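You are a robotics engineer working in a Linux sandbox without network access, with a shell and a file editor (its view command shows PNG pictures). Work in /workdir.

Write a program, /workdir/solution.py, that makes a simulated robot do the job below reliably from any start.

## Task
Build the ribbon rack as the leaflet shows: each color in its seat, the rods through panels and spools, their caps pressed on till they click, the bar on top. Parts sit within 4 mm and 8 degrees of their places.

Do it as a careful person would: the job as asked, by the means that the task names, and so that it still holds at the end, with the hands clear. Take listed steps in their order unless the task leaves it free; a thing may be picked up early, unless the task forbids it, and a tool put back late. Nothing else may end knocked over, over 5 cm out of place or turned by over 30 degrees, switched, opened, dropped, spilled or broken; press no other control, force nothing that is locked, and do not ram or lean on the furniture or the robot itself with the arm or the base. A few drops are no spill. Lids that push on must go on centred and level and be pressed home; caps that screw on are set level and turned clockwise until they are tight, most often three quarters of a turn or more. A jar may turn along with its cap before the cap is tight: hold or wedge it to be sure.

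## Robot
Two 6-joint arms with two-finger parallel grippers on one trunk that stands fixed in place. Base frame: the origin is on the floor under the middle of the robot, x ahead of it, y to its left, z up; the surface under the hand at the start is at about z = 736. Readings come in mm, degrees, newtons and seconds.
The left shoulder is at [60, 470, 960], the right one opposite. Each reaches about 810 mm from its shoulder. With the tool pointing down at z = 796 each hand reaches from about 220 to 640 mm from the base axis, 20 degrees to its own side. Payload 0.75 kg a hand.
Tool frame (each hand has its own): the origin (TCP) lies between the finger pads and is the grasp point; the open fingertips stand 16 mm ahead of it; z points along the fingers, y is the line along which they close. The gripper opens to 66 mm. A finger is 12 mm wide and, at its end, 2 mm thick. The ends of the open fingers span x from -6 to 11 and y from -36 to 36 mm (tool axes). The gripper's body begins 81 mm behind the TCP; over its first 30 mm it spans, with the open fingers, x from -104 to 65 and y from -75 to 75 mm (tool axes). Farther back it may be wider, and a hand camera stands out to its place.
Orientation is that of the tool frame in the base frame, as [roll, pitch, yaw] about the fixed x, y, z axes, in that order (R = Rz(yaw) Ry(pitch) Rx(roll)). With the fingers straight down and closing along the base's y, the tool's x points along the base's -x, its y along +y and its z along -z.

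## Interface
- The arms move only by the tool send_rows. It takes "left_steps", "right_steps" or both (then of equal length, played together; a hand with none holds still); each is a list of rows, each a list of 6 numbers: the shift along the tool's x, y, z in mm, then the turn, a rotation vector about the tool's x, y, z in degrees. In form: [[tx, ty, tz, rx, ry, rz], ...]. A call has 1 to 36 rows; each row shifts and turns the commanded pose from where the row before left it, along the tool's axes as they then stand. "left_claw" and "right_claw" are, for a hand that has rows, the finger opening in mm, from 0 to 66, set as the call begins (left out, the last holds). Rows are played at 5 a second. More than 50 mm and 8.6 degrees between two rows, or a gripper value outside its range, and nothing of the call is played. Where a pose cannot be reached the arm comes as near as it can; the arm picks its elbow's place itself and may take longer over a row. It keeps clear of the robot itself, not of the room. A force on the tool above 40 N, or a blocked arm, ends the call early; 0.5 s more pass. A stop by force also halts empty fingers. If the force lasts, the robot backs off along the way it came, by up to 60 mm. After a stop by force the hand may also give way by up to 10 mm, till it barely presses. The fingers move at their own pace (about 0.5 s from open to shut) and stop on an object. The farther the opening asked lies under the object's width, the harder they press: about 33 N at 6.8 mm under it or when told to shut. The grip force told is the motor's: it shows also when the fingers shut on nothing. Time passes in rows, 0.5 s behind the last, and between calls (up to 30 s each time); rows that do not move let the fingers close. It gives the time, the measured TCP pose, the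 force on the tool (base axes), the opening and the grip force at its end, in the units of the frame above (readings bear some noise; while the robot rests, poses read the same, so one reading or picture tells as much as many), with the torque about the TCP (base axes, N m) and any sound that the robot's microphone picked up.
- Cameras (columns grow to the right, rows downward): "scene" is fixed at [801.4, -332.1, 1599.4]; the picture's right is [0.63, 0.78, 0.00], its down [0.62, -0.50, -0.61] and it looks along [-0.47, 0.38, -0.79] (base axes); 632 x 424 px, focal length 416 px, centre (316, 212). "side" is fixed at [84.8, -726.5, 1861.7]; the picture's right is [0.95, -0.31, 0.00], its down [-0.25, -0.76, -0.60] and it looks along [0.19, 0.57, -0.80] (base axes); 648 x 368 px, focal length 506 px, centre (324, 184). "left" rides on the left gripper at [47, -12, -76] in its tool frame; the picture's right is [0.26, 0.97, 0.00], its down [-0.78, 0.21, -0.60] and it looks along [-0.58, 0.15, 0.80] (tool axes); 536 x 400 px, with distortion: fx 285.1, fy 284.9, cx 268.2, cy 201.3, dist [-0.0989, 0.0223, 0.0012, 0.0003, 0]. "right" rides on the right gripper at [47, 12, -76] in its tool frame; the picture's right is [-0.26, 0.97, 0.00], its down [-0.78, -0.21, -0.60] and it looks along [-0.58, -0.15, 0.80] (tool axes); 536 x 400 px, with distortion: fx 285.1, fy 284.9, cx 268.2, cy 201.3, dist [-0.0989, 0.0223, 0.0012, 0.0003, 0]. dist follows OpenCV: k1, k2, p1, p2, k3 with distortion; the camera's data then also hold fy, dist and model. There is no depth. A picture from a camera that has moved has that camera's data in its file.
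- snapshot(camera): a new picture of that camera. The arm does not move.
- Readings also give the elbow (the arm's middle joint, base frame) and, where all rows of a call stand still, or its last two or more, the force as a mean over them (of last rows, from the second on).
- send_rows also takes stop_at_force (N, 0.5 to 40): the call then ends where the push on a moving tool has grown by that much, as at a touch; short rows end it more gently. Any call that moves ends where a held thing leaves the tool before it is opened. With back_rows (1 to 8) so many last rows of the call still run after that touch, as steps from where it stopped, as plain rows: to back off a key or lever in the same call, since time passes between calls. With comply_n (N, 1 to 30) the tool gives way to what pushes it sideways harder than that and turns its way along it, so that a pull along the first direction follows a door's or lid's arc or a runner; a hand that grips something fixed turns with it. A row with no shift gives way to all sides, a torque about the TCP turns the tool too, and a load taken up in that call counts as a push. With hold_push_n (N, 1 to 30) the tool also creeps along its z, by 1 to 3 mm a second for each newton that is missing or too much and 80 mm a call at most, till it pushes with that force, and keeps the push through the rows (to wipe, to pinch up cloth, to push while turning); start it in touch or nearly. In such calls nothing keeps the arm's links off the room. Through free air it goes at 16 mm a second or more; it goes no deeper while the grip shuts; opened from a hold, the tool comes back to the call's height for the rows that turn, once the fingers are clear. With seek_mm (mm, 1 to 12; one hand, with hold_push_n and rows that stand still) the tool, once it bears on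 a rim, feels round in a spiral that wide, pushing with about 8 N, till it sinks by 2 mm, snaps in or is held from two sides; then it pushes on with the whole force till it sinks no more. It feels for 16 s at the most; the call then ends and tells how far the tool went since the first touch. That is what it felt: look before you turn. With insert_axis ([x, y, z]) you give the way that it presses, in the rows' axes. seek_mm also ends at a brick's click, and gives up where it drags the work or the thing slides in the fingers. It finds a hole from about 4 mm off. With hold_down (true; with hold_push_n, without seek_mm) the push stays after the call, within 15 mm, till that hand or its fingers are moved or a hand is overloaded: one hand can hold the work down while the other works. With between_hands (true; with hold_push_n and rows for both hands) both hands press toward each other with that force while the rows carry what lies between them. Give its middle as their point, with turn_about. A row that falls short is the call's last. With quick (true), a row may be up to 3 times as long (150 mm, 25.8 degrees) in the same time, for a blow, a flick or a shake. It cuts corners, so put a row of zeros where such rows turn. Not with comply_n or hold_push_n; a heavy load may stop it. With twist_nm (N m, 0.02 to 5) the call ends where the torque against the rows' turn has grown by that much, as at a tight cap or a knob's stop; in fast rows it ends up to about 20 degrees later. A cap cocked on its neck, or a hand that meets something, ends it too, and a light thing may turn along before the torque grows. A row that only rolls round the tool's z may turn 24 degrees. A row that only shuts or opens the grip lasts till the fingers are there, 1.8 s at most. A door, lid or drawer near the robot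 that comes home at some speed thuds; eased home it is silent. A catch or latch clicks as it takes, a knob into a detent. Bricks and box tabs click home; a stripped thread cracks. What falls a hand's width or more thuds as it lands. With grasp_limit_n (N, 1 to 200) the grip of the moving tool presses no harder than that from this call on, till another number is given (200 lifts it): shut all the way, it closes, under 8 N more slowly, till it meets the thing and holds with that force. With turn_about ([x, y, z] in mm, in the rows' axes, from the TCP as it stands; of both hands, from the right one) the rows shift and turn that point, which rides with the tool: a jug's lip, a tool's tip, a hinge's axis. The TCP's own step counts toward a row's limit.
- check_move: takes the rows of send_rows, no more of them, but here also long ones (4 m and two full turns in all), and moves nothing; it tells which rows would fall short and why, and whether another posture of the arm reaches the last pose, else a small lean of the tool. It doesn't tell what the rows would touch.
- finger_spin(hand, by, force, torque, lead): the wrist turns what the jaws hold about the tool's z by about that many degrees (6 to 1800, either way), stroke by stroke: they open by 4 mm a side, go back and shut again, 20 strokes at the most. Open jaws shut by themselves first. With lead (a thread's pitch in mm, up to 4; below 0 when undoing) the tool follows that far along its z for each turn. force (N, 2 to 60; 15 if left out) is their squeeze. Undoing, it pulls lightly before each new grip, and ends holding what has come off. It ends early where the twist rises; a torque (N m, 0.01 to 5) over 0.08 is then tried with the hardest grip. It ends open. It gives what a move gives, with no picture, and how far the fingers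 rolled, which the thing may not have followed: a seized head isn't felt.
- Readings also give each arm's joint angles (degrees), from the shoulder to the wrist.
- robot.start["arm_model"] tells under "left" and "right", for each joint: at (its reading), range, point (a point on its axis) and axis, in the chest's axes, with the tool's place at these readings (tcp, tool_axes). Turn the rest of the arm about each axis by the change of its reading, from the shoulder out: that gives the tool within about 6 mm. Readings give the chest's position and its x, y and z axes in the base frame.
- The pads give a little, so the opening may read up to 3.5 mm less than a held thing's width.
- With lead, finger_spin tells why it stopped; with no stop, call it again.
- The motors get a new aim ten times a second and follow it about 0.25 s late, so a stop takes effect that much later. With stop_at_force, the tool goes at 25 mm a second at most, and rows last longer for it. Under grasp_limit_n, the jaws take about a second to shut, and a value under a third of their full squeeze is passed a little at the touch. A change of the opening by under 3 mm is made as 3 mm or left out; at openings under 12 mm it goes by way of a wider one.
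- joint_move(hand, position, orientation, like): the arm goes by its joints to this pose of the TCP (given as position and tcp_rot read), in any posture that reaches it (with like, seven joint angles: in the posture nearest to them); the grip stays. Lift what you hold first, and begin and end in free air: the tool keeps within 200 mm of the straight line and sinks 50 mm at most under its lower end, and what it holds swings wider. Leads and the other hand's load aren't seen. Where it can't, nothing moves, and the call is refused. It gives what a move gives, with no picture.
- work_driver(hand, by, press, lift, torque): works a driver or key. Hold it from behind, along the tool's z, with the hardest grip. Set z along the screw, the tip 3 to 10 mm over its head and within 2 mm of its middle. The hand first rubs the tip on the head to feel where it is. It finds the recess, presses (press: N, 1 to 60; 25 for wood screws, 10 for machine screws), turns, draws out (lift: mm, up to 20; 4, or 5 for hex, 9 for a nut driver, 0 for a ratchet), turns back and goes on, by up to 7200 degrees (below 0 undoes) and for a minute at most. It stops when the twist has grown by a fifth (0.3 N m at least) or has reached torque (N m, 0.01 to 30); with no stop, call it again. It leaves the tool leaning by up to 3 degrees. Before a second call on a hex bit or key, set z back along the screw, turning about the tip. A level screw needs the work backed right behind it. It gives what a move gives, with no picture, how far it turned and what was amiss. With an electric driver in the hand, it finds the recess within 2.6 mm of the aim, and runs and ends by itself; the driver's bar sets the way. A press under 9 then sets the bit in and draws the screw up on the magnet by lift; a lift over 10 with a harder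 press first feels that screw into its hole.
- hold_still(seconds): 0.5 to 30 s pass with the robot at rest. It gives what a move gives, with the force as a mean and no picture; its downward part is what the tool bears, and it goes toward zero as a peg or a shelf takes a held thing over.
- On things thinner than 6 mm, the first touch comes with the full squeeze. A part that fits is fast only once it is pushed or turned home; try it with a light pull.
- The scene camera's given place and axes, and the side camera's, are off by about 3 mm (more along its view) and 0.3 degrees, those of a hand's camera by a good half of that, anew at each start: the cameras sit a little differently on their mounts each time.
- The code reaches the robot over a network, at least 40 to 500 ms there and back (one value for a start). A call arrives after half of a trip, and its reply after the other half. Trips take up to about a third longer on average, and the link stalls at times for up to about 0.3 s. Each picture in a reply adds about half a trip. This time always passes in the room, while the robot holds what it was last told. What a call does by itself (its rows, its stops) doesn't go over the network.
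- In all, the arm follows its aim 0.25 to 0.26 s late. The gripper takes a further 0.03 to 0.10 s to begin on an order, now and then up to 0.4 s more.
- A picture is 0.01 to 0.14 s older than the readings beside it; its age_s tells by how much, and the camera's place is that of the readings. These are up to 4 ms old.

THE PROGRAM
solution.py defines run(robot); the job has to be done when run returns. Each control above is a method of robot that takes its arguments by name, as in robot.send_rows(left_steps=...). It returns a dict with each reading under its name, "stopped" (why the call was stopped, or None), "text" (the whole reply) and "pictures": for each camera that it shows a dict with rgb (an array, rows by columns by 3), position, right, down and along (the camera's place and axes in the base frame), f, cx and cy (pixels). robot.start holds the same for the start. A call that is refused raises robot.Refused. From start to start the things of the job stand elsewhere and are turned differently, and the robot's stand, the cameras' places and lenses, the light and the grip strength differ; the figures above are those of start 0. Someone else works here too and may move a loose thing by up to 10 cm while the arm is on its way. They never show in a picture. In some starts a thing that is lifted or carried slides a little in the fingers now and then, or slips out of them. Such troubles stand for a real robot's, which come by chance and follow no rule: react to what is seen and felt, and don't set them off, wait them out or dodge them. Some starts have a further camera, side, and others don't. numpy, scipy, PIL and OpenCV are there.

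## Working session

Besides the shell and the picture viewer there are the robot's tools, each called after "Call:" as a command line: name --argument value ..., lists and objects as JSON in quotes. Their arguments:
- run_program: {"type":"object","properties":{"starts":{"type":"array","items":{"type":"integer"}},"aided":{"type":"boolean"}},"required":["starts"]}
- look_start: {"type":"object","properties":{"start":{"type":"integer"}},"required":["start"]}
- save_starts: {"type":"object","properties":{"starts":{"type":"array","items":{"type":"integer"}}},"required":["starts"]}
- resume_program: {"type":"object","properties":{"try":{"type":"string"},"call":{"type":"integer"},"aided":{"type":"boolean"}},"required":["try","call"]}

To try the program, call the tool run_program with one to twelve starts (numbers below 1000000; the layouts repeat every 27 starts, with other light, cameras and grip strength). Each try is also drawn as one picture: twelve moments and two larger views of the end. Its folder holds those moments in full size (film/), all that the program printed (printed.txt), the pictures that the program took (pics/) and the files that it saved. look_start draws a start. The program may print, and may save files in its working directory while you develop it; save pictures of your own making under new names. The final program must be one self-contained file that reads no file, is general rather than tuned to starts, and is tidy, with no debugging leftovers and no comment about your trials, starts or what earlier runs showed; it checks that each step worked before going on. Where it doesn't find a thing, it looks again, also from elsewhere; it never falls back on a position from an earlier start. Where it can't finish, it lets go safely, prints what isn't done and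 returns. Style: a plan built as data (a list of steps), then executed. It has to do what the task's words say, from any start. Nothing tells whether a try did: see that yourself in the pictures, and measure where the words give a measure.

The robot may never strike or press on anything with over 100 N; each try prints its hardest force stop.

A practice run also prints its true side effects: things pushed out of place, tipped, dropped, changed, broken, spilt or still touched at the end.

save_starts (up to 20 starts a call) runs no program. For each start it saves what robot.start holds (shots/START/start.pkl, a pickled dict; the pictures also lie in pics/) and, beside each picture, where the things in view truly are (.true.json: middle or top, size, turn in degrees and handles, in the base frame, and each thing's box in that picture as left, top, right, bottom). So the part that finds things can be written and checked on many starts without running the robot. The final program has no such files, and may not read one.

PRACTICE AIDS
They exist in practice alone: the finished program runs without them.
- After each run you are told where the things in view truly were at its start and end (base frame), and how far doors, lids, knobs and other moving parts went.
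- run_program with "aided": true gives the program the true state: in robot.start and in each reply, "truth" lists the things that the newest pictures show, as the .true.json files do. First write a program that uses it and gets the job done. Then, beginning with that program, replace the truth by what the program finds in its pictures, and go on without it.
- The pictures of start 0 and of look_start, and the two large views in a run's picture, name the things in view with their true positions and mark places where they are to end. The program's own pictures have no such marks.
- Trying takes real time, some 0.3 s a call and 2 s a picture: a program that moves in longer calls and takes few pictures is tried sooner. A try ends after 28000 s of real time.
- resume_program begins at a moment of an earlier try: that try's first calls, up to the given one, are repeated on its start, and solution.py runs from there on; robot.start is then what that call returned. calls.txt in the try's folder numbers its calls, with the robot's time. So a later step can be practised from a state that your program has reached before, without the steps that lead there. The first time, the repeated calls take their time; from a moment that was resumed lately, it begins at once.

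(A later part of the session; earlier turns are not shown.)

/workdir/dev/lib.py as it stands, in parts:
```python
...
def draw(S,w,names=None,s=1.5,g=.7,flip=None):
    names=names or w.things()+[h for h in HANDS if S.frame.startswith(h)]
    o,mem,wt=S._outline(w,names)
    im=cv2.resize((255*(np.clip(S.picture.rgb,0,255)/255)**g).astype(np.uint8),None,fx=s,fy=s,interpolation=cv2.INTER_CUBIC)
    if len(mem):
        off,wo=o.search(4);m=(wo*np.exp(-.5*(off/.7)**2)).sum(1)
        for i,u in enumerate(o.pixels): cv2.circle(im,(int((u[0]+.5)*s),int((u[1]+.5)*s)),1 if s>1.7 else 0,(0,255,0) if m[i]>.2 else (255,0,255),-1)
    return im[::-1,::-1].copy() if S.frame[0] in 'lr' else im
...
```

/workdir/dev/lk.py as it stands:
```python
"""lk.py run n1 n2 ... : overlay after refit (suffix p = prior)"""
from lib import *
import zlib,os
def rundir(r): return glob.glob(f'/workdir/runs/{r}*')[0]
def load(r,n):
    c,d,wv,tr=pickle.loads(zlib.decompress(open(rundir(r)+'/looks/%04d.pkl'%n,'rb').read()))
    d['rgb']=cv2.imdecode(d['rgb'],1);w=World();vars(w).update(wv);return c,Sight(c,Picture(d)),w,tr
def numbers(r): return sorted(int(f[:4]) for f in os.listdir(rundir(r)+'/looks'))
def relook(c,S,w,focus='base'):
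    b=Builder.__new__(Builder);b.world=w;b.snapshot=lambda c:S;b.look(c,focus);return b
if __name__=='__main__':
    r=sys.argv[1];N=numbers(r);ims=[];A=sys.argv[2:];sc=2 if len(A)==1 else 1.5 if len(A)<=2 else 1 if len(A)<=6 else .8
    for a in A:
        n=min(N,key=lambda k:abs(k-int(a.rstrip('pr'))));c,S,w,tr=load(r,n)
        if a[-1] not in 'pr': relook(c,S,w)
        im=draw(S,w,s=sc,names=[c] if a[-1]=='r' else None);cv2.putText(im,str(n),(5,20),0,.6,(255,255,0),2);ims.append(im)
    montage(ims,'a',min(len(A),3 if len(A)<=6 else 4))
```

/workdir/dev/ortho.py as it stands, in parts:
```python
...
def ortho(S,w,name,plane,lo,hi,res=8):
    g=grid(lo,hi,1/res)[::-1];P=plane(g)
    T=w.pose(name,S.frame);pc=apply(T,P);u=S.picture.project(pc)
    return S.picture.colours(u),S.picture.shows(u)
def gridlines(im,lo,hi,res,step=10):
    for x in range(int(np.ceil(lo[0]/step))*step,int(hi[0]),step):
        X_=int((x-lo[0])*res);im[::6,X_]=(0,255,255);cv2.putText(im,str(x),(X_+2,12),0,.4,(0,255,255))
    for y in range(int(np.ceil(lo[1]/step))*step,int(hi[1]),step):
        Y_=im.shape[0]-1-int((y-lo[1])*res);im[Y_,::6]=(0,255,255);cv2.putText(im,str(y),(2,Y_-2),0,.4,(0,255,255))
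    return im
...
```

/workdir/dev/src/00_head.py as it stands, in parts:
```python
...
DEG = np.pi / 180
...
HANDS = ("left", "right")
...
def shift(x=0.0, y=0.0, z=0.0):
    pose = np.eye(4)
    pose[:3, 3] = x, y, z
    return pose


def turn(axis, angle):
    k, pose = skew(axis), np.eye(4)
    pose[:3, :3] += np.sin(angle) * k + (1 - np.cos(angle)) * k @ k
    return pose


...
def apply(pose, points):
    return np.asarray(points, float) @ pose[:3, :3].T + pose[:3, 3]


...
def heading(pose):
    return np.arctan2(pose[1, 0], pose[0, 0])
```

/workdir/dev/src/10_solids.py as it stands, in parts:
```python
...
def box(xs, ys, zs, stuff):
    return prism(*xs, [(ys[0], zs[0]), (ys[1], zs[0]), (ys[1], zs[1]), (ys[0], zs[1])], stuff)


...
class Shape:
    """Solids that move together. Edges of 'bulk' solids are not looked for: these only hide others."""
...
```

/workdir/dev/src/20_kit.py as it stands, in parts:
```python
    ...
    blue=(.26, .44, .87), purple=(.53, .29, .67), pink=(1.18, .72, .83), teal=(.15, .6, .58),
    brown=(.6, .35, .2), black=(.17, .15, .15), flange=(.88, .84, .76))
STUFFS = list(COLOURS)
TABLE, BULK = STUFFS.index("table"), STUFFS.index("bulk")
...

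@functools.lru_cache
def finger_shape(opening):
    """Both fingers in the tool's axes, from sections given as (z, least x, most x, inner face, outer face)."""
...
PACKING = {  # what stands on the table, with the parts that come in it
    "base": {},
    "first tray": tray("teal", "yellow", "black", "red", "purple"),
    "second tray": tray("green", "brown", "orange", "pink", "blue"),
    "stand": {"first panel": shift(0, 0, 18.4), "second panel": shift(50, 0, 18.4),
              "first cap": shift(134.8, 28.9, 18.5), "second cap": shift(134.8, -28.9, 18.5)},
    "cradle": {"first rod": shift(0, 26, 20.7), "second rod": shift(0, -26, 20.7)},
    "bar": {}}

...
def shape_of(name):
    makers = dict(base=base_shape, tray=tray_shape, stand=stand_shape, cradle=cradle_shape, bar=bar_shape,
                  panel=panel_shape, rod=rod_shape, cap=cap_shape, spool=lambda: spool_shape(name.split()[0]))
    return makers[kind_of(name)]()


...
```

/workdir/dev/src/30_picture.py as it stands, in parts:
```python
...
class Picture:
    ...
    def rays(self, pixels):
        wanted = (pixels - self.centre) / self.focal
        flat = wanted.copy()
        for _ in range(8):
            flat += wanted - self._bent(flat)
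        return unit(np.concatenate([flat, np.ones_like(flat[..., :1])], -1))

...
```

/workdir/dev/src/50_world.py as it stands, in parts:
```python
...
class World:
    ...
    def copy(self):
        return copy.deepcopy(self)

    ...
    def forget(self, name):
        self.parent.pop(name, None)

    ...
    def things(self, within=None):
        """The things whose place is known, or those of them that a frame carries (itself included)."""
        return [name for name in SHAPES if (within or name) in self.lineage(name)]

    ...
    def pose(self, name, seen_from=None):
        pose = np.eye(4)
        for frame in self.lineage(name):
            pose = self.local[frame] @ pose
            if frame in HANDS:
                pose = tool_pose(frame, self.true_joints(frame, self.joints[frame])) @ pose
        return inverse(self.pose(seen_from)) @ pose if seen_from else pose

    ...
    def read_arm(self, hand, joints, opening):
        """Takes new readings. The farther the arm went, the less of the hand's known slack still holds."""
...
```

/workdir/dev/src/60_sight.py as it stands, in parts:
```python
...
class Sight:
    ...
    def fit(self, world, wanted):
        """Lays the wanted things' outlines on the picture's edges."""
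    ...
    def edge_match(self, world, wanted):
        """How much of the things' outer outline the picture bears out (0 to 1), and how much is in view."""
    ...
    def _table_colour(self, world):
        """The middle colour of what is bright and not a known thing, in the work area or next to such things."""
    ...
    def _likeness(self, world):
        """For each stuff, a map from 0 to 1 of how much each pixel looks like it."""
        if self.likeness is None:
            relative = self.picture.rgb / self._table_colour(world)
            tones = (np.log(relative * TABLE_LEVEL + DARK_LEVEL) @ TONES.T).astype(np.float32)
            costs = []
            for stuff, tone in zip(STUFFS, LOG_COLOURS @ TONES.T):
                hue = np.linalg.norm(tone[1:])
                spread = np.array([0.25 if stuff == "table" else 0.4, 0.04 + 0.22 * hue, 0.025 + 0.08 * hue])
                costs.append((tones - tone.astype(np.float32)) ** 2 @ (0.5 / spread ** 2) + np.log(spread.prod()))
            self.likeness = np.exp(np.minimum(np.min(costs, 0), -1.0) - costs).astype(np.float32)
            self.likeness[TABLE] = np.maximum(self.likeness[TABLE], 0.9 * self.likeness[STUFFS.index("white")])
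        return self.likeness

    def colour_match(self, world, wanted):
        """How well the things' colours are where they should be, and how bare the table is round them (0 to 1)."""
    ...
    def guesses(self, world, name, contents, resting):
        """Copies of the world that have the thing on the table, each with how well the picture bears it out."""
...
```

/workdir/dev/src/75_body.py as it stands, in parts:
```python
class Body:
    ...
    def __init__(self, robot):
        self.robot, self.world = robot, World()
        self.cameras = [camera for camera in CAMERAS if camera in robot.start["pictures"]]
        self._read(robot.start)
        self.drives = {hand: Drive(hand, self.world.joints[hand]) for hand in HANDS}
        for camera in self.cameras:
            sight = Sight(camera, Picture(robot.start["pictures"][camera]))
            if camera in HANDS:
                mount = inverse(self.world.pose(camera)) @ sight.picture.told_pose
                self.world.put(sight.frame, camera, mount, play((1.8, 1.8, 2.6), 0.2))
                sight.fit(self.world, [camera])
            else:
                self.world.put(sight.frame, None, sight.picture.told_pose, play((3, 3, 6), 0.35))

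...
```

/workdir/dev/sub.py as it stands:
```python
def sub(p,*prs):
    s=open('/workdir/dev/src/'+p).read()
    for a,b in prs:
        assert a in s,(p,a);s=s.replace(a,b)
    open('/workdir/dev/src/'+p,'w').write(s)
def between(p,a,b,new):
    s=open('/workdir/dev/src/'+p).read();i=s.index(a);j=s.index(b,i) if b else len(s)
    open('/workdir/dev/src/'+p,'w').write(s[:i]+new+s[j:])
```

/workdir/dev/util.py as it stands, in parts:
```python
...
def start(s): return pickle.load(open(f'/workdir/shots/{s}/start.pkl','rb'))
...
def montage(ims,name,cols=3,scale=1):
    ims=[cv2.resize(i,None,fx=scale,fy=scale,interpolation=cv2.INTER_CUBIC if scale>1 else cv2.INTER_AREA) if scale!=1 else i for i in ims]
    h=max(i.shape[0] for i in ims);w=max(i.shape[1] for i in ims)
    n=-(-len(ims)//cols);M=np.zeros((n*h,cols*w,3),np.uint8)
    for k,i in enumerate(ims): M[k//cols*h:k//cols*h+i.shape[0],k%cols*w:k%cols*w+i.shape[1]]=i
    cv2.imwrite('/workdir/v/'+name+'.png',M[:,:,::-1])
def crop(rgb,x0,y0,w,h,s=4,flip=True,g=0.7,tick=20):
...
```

View /workdir/v/a.png

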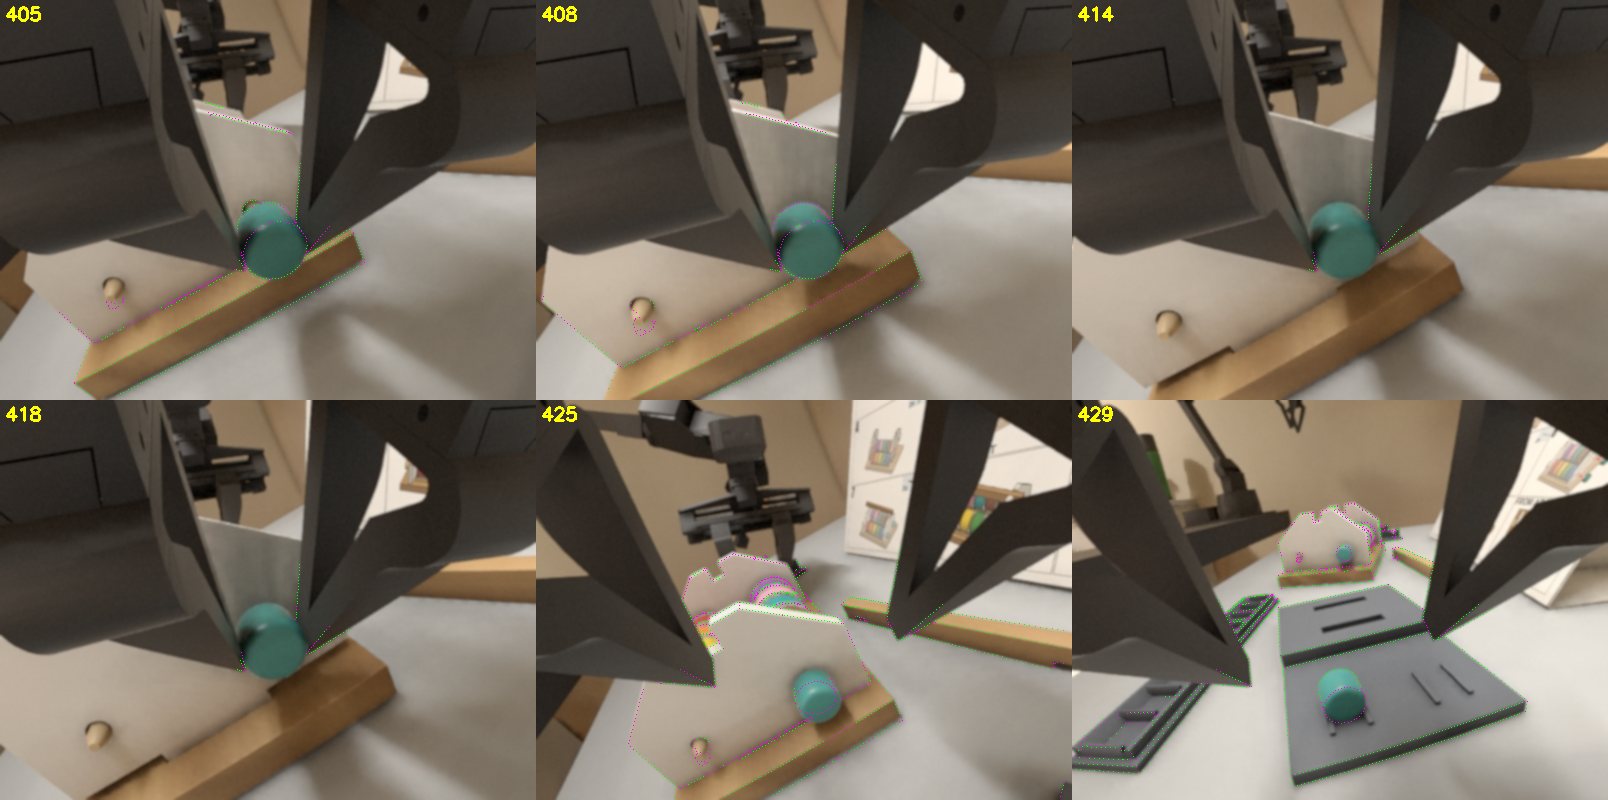

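View /workdir/runs/020_start0/film.png

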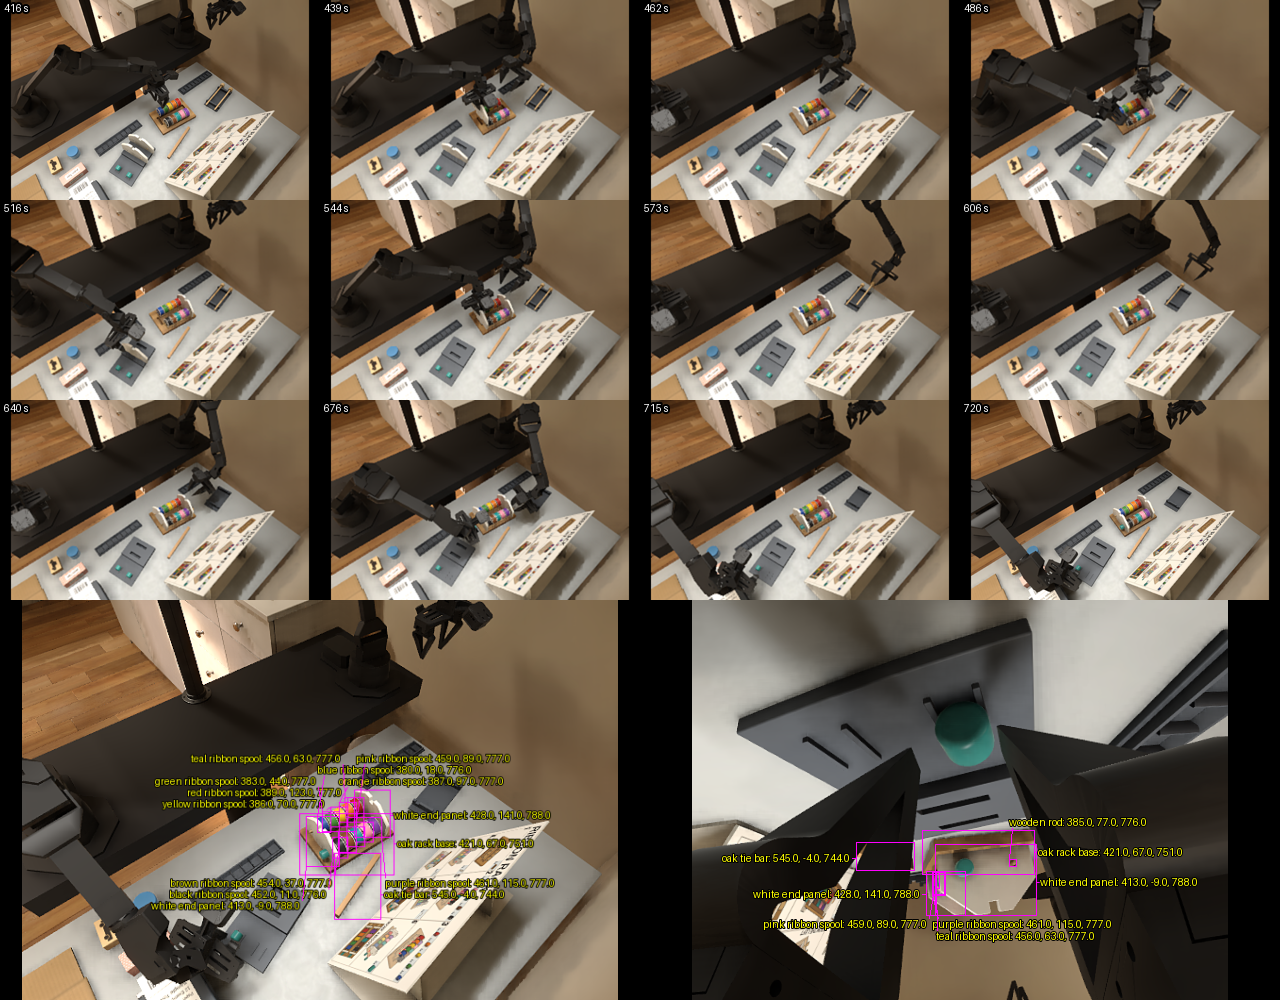

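```bash
cd /workdir/dev; export OMP_NUM_THREADS=1 OPENBLAS_NUM_THREADS=1; cat > t_sc.py <<'E'
from util import *
import sys
ims=[]
for s in map(int,sys.argv[2:]):
    P=start(s)['pictures']
    if sys.argv[1] not in P: continue
    im=np.array(P[sys.argv[1]]['rgb']).copy();cv2.putText(im,str(s),(5,25),0,.9,(255,255,0),2);ims.append(im)
montage(ims,'a',4,.72)
E
python t_sc.py scene 0 27 54 81 1 2 3 4 5 6 7 8 9 10 11 12
```

```text
(no output)
```

View /workdir/v/a.png

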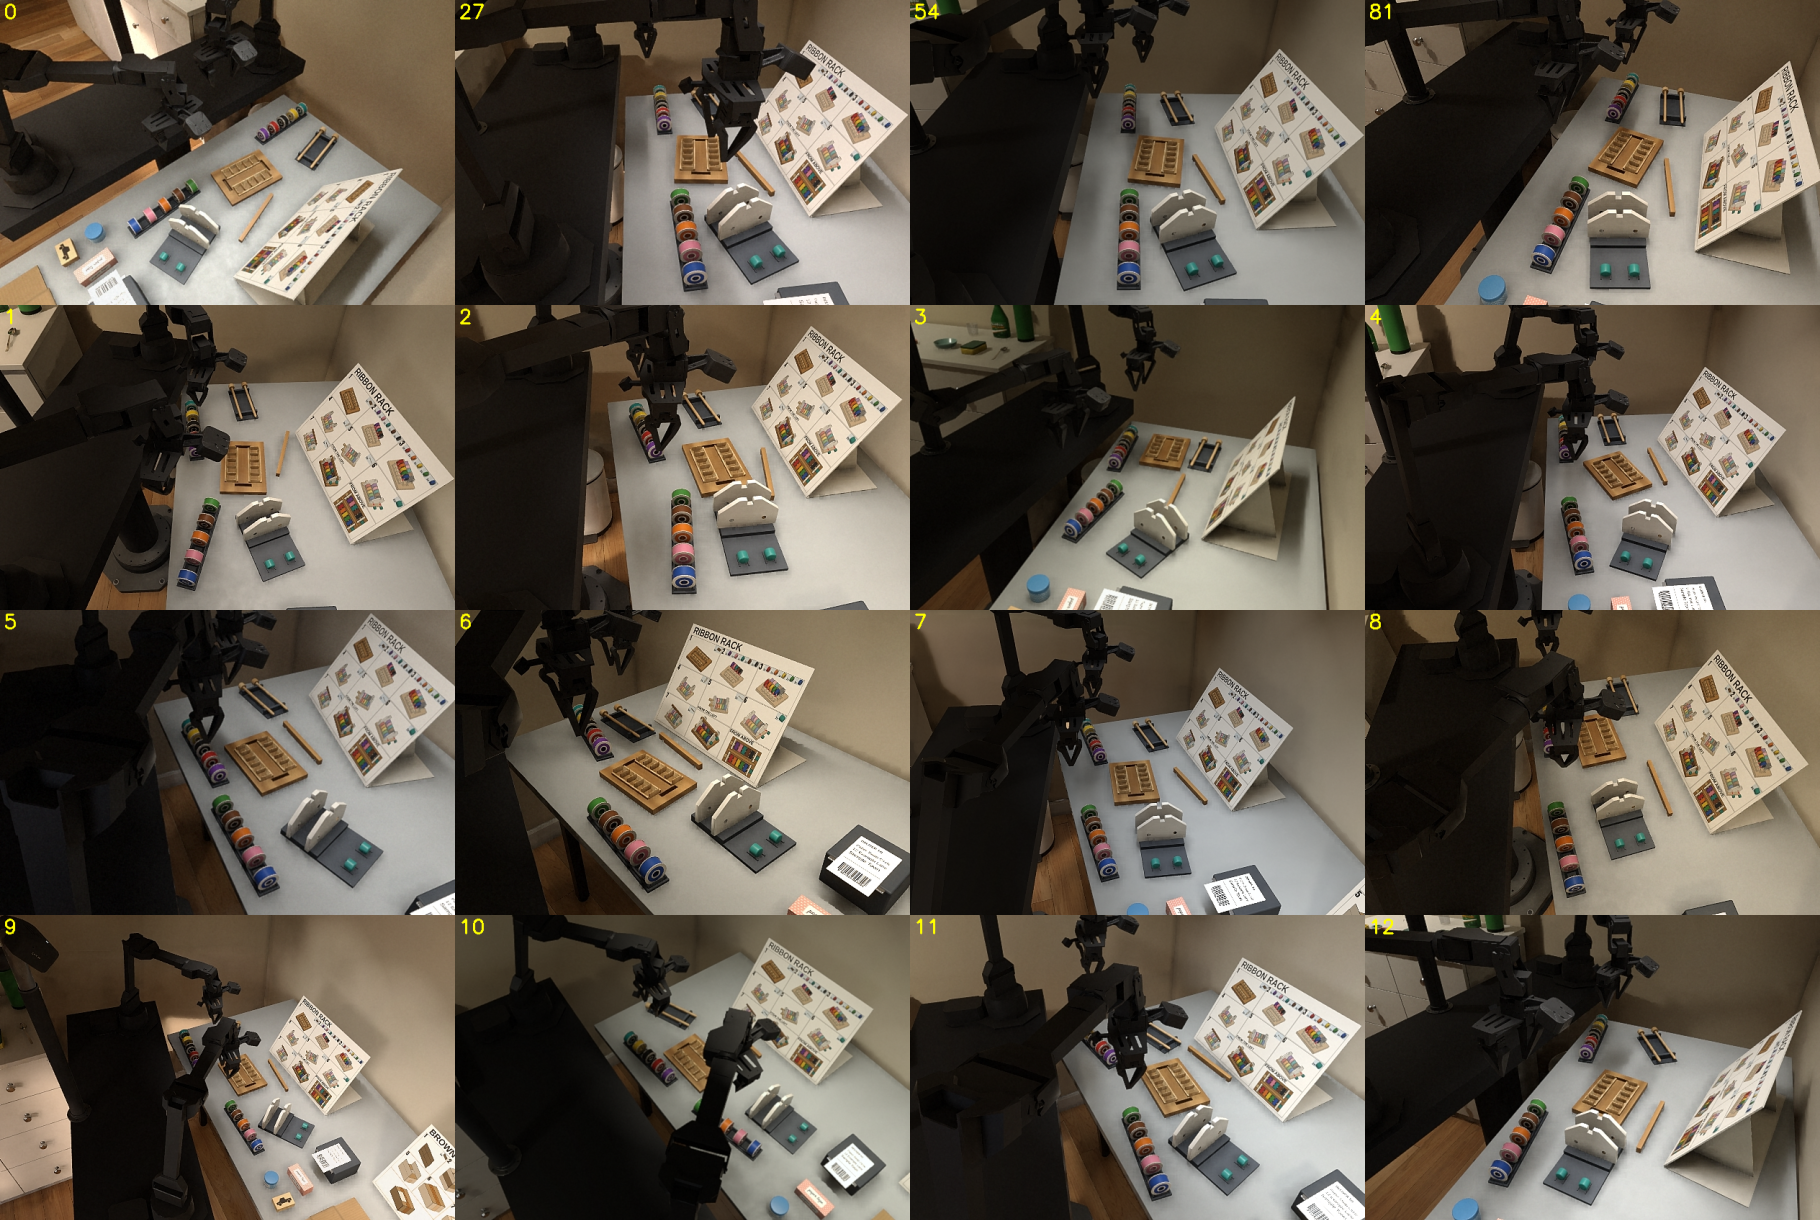

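```bash
cd /workdir/dev; export OMP_NUM_THREADS=1 OPENBLAS_NUM_THREADS=1; cat > o3.py <<'E'
from lk import *
ims=[]
for n in numbers('018_start4'):
    c,S,w,tr=load('018_start4',n)
    if c=='right' or n<7:
        im=(255*(S.picture.rgb/255)**.6).astype(np.uint8).copy();cv2.putText(im,'%d %s'%(n,c),(5,20),0,.6,(255,255,0),2);ims.append(im)
montage(ims[:9],'a',3,.9)
E
python o3.py
```

```text
(no output)
```

View /workdir/v/a.png

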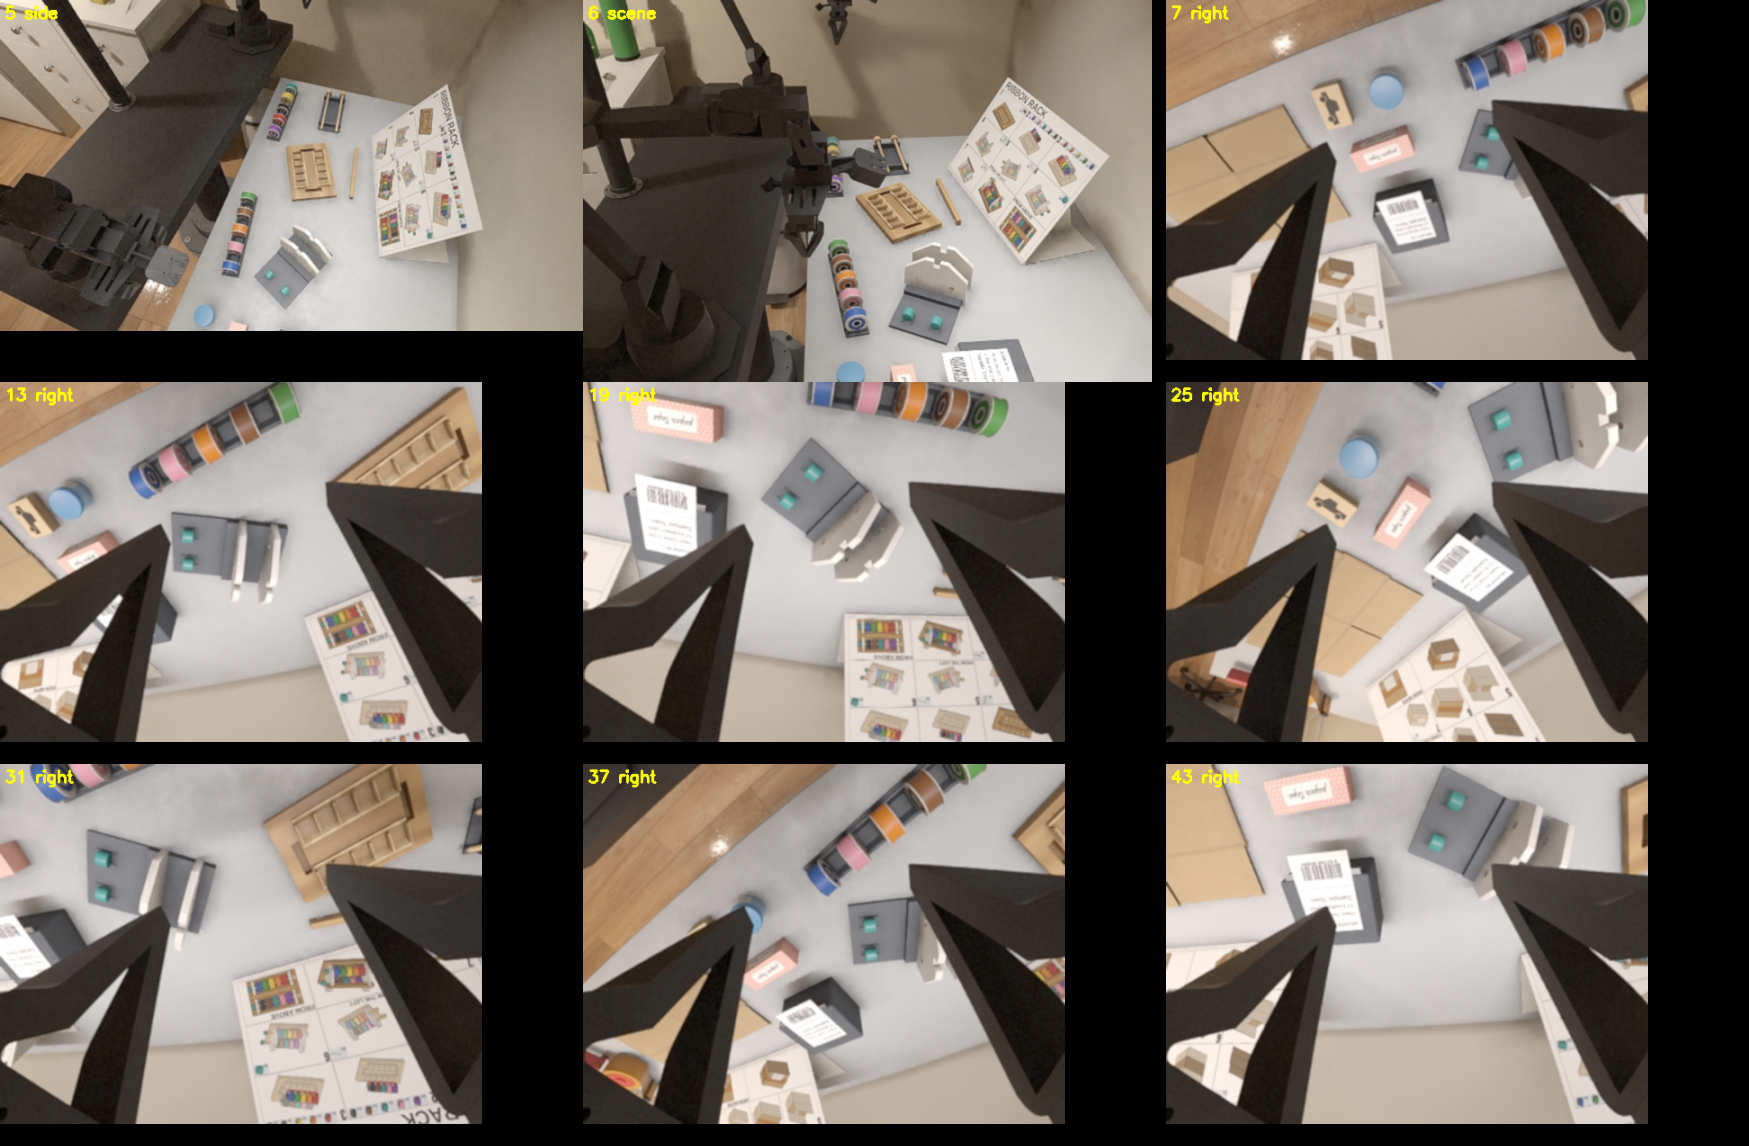

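```bash
cd /workdir/dev; export OMP_NUM_THREADS=1 OPENBLAS_NUM_THREADS=1; cat > o4.py <<'E'
from lk import *
order=[5,6,7,13,19,25,31,37,43];V={}
wl=load('018_start4',44)[2]
for n in order:
    c,S,w,tr=load('018_start4',n);w2=wl.copy()
    for h in HANDS: w2.read_arm(h,w.joints[h],w.opening[h])
    S.fit(w2,w2.things());V[n]=(S,w2)
def ray(n,u):
    k=order.index(n);S,w=V[n];px=(np.array(u,float)-(k%3*583,k//3*382))/.9;T=w.pose(S.frame,'table');return T[:3,3],T[:3,:3]@S.picture.rays(px)
def tri(name,d):
    A=np.zeros((3,3));b=np.zeros(3);R=[ray(n,u) for n,u in d.items()]
    for o,r in R: M=np.eye(3)-np.outer(r,r);A+=M;b+=M@o
    p=np.linalg.solve(A,b);print(name,p,np.array([np.linalg.norm(np.cross(p-o,r)) for o,r in R]));return p
if __name__=='__main__':
  tri('lab fl',{19:(635,475),43:(1288,853),7:(1376,196),25:(1424,565)});tri('lab fr',{19:(696,478),43:(1346,850),7:(1421,188),25:(1458,535)})
  tri('lab bl',{19:(645,554),7:(1391,247),25:(1470,604)});tri('lab br',{43:(1362,928),7:(1431,238),25:(1501,574)})
  tri('top fl',{7:(1373,214),43:(1281,881),19:(624,493)});tri('top fr',{7:(1431,201),43:(1359,878),19:(708,497)})
  tri('top bl',{7:(1388,253),19:(637,563)});tri('top br',{7:(1443,240),43:(1380,941)});tri('bot fr',{7:(1436,179),43:(1376,858),19:(727,483)})
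  tri('tape a',{7:(1351,152),43:(1265,781),25:(1374,535)});tri('tape b',{7:(1409,138),25:(1414,484)});tri('tape c',{7:(1415,157),43:(1349,799),25:(1431,495)});tri('tape d',{7:(1358,172),43:(1272,815),25:(1393,549)})
  tri('jar',{7:(1385,91),25:(1358,457),13:(66,502)})
  tri('easel bl',{5:(372,135),6:(949,156)});tri('easel br',{5:(380,255),6:(1022,262)});tri('easel tl',{5:(448,85),6:(1008,78)});tri('easel tr',{5:(483,229),6:(1109,156)})
  for n in ('first cap','second cap','bar','cradle','blue spool'): print(n,wl.pose(n,'table')[:3,3])
E
python o4.py; python t_sc.py side 1 2 5 6 7 9 10 11 12 13 14 15 17 18
```

```text
lab fl [ 520.21 -535.18   62.98] [6.45 1.84 4.66 2.3 ]
lab fr [ 508.94 -457.13   74.41] [7.83 3.78 3.13 5.49]
lab bl [ 652.8  -542.43   59.03] [9.45 2.46 9.62]
lab br [ 614.6  -454.84   85.09] [9.16 3.54 8.32]
top fl [ 553.97 -552.3    66.36] [3.24 1.26 2.  ]
top fr [ 541.78 -445.31   64.98] [ 4.05 10.28 13.75]
top bl [ 711.34 -567.1    30.33] [1.42 1.42]
top br [ 668.02 -432.18   51.22] [5.44 5.44]
bot fr [ 529.76 -429.56   24.48] [ 2.73  9.26 11.64]
tape a [ 437.7  -555.22   34.39] [0.53 1.29 0.97]
tape b [ 434.56 -455.74   32.21] [1.94 1.94]
tape c [ 459.09 -451.03   49.8 ] [3.78 1.5  5.1 ]
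tape d [ 476.32 -556.01   36.47] [0.23 1.13 1.03]
jar [ 353.51 -473.73   32.31] [1.24 0.97 1.04]
easel bl [605.98 193.77  72.12] [2.96 2.96]
easel br [ 731.35 -158.63    8.76] [0.04 0.04]
easel tl [757.31 286.79 261.02] [2.17 2.17]
easel tr [ 873.94 -121.04  266.8 ] [0.93 0.93]
first cap [ 517.86 -344.44   18.4 ]
second cap [ 464.34 -322.83   18.38]
bar [589.74  74.75   0.  ]
cradle [435.08 369.63   0.  ]
blue spool [ 359.4  -343.9    28.56]
```

View /workdir/v/a.png

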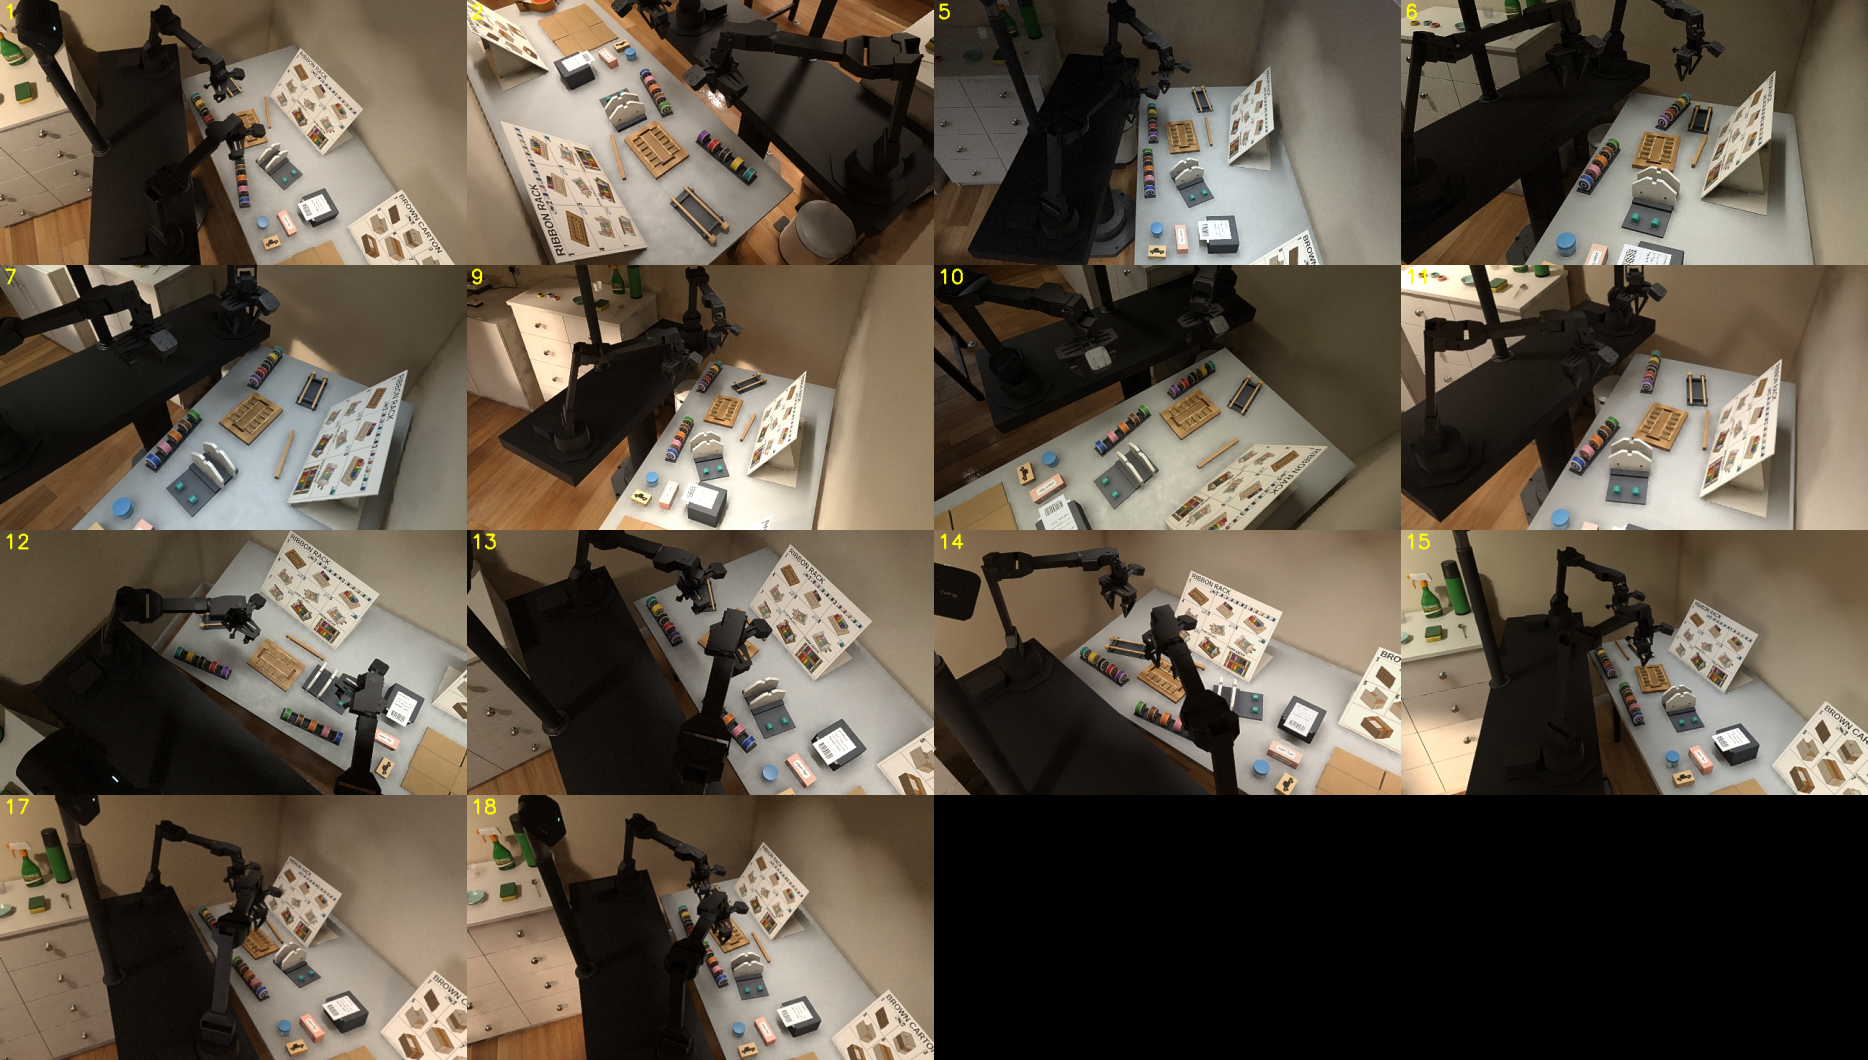

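```bash
cd /workdir/dev; export OMP_NUM_THREADS=1 OPENBLAS_NUM_THREADS=1; cat > o5.py <<'E'
from o4 import *
from ortho import *
ims=[]
for z in (68,):
  for n in (7,19,25,43,37):
    S,w=V[n];F=shift(595,-498,0)@turn(Z,4*DEG);lo,hi=(-110,-90),(90,90)
    im,ok=ortho(S,w,'table',lambda g:apply(F,np.insert(g,2,z,axis=-1)),lo,hi,2.4);print(n,S._table_colour(w),np.median(im[200:230,250:330].reshape(-1,3),0)/S._table_colour(w),np.median(im[95:105,200:380].reshape(-1,3),0)/S._table_colour(w))
    ims.append(gridlines((255*(im/255)**.6).astype(np.uint8),lo,hi,2.4,20))
ims.append(crop(np.array(start(6)['pictures']['scene']['rgb']),490,280,142,130,3.3.__floor__(),False))
montage(ims,'a',3)
E
python o5.py
```

```text
7 [151.06 145.01 143.13] [1.57 1.57 1.58] [0.68 0.68 0.7 ]
19 [166.55 160.78 158.16] [1.52 1.56 1.58] [0.53 0.54 0.57]
25 [164.85 158.75 156.08] [1.53 1.57 1.59] [0.56 0.57 0.6 ]
43 [178.04 171.58 169.17] [0.19 0.16 0.13] [0.52 0.52 0.54]
37 [161.92 155.7  153.06] [1.52 1.55 1.55] [0.51 0.53 0.56]
```

View /workdir/v/a.png

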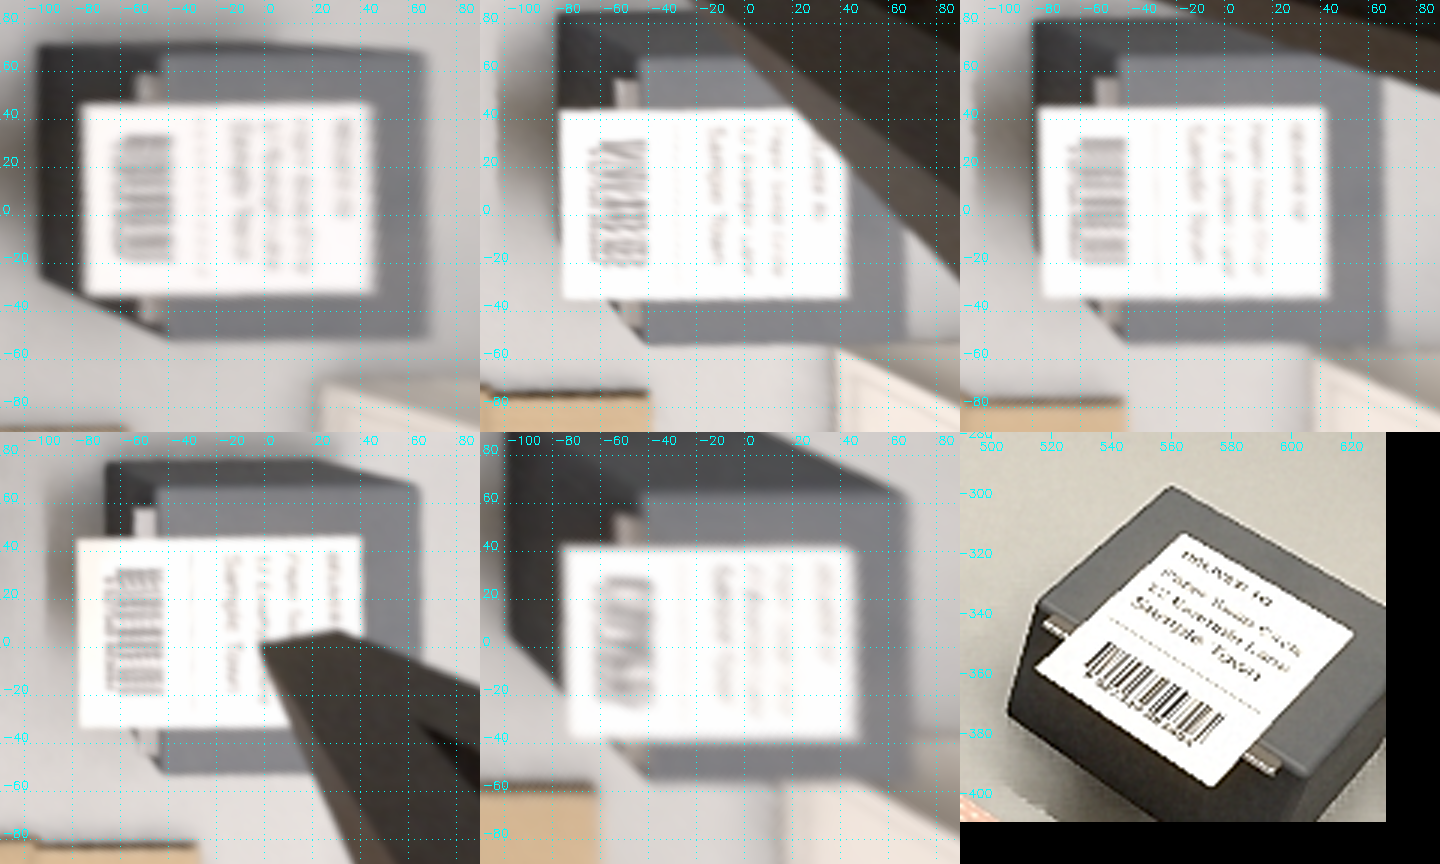

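```bash
cd /workdir/dev; export OMP_NUM_THREADS=1 OPENBLAS_NUM_THREADS=1
python - <<'E'
from sub import *
sub('20_kit.py',('flange=(.88, .84, .76))','flange=(.88, .84, .76), paper=(1.4, 1.4, 1.4))'),
('@functools.lru_cache\ndef finger','''def printer_shape():
    return Shape([box((-55, 55), (-60, 60), (0, 70), "slate"), box((-87, 33), (-40, 40), (70, 71), "paper")])


@functools.lru_cache
def finger'''),('    "bar": {}}','    "bar": {},\n    "printer": {}}'),
('panel=panel_shape, rod','printer=printer_shape, panel=panel_shape, rod'),(', spool=lambda:',',\n                  spool=lambda:'))
sub('60_sight.py',('''            self.likeness[TABLE] = np.maximum(self.likeness[TABLE], 0.9 * self.likeness[STUFFS.index("white")])
''','''            pale = [STUFFS.index(stuff) for stuff in ("table", "paper", "white")]
            self.likeness[pale[:2]] = np.maximum(self.likeness[pale[:2]], 0.9 * self.likeness[pale].max(0))
'''))
E
cat > t_s4.py <<'E'
from lk import *
r=sys.argv[1];name=sys.argv[2];ims=[]
for n in numbers(r)[:int(sys.argv[3])]:
    c,S,w,tr=load(r,n)
    if 'printer' not in w.slot:
        k=len(w.covariance);w.slot['printer']=np.arange(6)+k;w.covariance=np.pad(w.covariance,(0,6))
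    for p in w.things(name): w.forget(p)
    S.fit(w,w.things());G=sorted(S.guesses(w,name,PACKING[name],np.eye(4)),key=lambda g:-g[0])
    for q,g in G[:1]:
        print(n,c,'%.2f'%q,g.pose(name)[:2,3],'%.0f'%(heading(g.pose(name))/DEG),np.r_[S.edge_match(g,g.things(name)),S.colour_match(g,g.things(name))],[round(float(x[0]),2) for x in G[1:]])
    if c==sys.argv[4]: ims.append(draw(S,G[0][1] if G else w,s=.8))
montage(ims[:6],'a',3)
E
python t_s4.py 018_start4 printer 12 right > /tmp/p.txt & sleep 8; python t_s4.py 018_start4 "first tray" 24 left; wait; cat /tmp/p.txt
```

```text
5 side 0.17 [280.13 224.89] -85 [0.52 1.   0.51 0.79] [0.05, 0.04]
6 scene 0.01 [ 537.85 -363.39] -22 [0.07 1.   0.17 0.73] [0.01]
7 right 0.02 [ 512.54 -486.  ] 3 [0.19 1.   0.16 0.91] [0.02, 0.01]
8 left 0.13 [277.81 198.24] -87 [0.7  0.39 0.49 0.97] [0.06]
11 side 0.01 [320.75 219.38] 74 [0.1  1.   0.26 0.66] [0.01]
12 scene 0.01 [350.77 198.54] -127 [0.09 0.93 0.13 0.86] [0.01, 0.0]
13 right 0.12 [ 339.06 -241.68] 102 [0.8  0.47 0.36 0.94] [0.09, 0.01]
14 left 0.09 [277.72 221.1 ] -85 [0.67 0.58 0.56 0.63] []
17 side 0.19 [281.48 224.24] -85 [0.55 1.   0.51 0.83] [0.07, 0.0]
18 scene 0.03 [ 343.1  -270.07] -78 [0.48 0.68 0.1  1.  ] [0.03, 0.02]
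19 right 0.01 [ 537.79 -450.76] -175 [0.08 0.83 0.18 0.94] [0.01]
20 left 0.15 [282.04 223.64] -85 [0.67 0.3  0.73 1.  ] []
23 side 0.19 [281.71 224.25] -85 [0.55 1.   0.52 0.83] [0.08]
24 scene 0.01 [538.02  54.74] 103 [0.11 0.92 0.17 0.86] [0.01, 0.0]
25 right 0.02 [ 548.09 -458.9 ] 7 [0.15 0.95 0.18 0.9 ] [0.01, 0.01]
26 left 0.01 [445.37 294.27] -85 [0.2  0.49 0.28 0.62] [0.01, 0.0]
29 side 0.01 [343.35 184.32] -109 [0.08 0.61 0.29 0.61] [0.0]
30 scene 0.01 [350.48 210.97] -126 [0.06 0.95 0.18 0.79] [0.0, 0.0]
31 right 0.01 [ 546.98 -461.39] -174 [0.13 0.61 0.27 0.83] [0.01, 0.0]
32 left 0.00 [667.78 317.31] -157 [0.2  0.1  0.14 1.  ] [0.0, 0.0]
35 side 0.14 [280.97 224.63] -85 [0.53 1.   0.52 0.72] [0.06, 0.0]
36 scene 0.04 [ 336.67 -241.83] 102 [0.61 0.58 0.13 0.99] [0.03, 0.01]
37 right 0.01 [ 565.8 -441.4] -9 [0.09 1.   0.18 0.82] [0.01]
38 left 0.09 [280.81 222.16] -85 [0.66 0.48 0.59 0.7 ] []
5 side 0.09 [ 558.78 -176.44] -20 [0.16 1.   0.62 0.93] [0.07]
6 scene 0.04 [ 637.07 -391.53] -22 [0.09 0.98 0.57 0.85] [0.03, 0.01]
7 right 0.72 [ 604.53 -508.8 ] 3 [0.94 1.   0.81 0.97] [0.14]
8 left 0.06 [709.35 371.46] 178 [0.15 1.   0.44 0.93] [0.03, 0.03]
11 side 0.00 [580.38 321.78] 93 [0.   1.   0.49 0.71] [0.0, 0.0]
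12 scene 0.04 [ 640.58 -380.94] -23 [0.08 1.   0.57 0.94] [0.01]
13 right 0.00 [ 748.92 -247.68] -12 [0.   1.   0.43 1.  ] [0.0, 0.0]
14 left 0.17 [695.39 317.97] -168 [0.37 1.   0.47 0.98] [0.16, 0.14]
17 side 0.12 [544.3  268.47] -82 [0.4  1.   0.51 0.75] [0.0]
18 scene 0.04 [ 642.04 -379.61] -24 [0.08 1.   0.57 0.94] [0.02, 0.01]
19 right 0.51 [ 604.   -491.35] 5 [0.88 0.75 0.87 0.95] [0.21]
20 left 0.09 [601.7  314.58] -7 [0.19 0.97 0.54 0.94] [0.06, 0.02]
```

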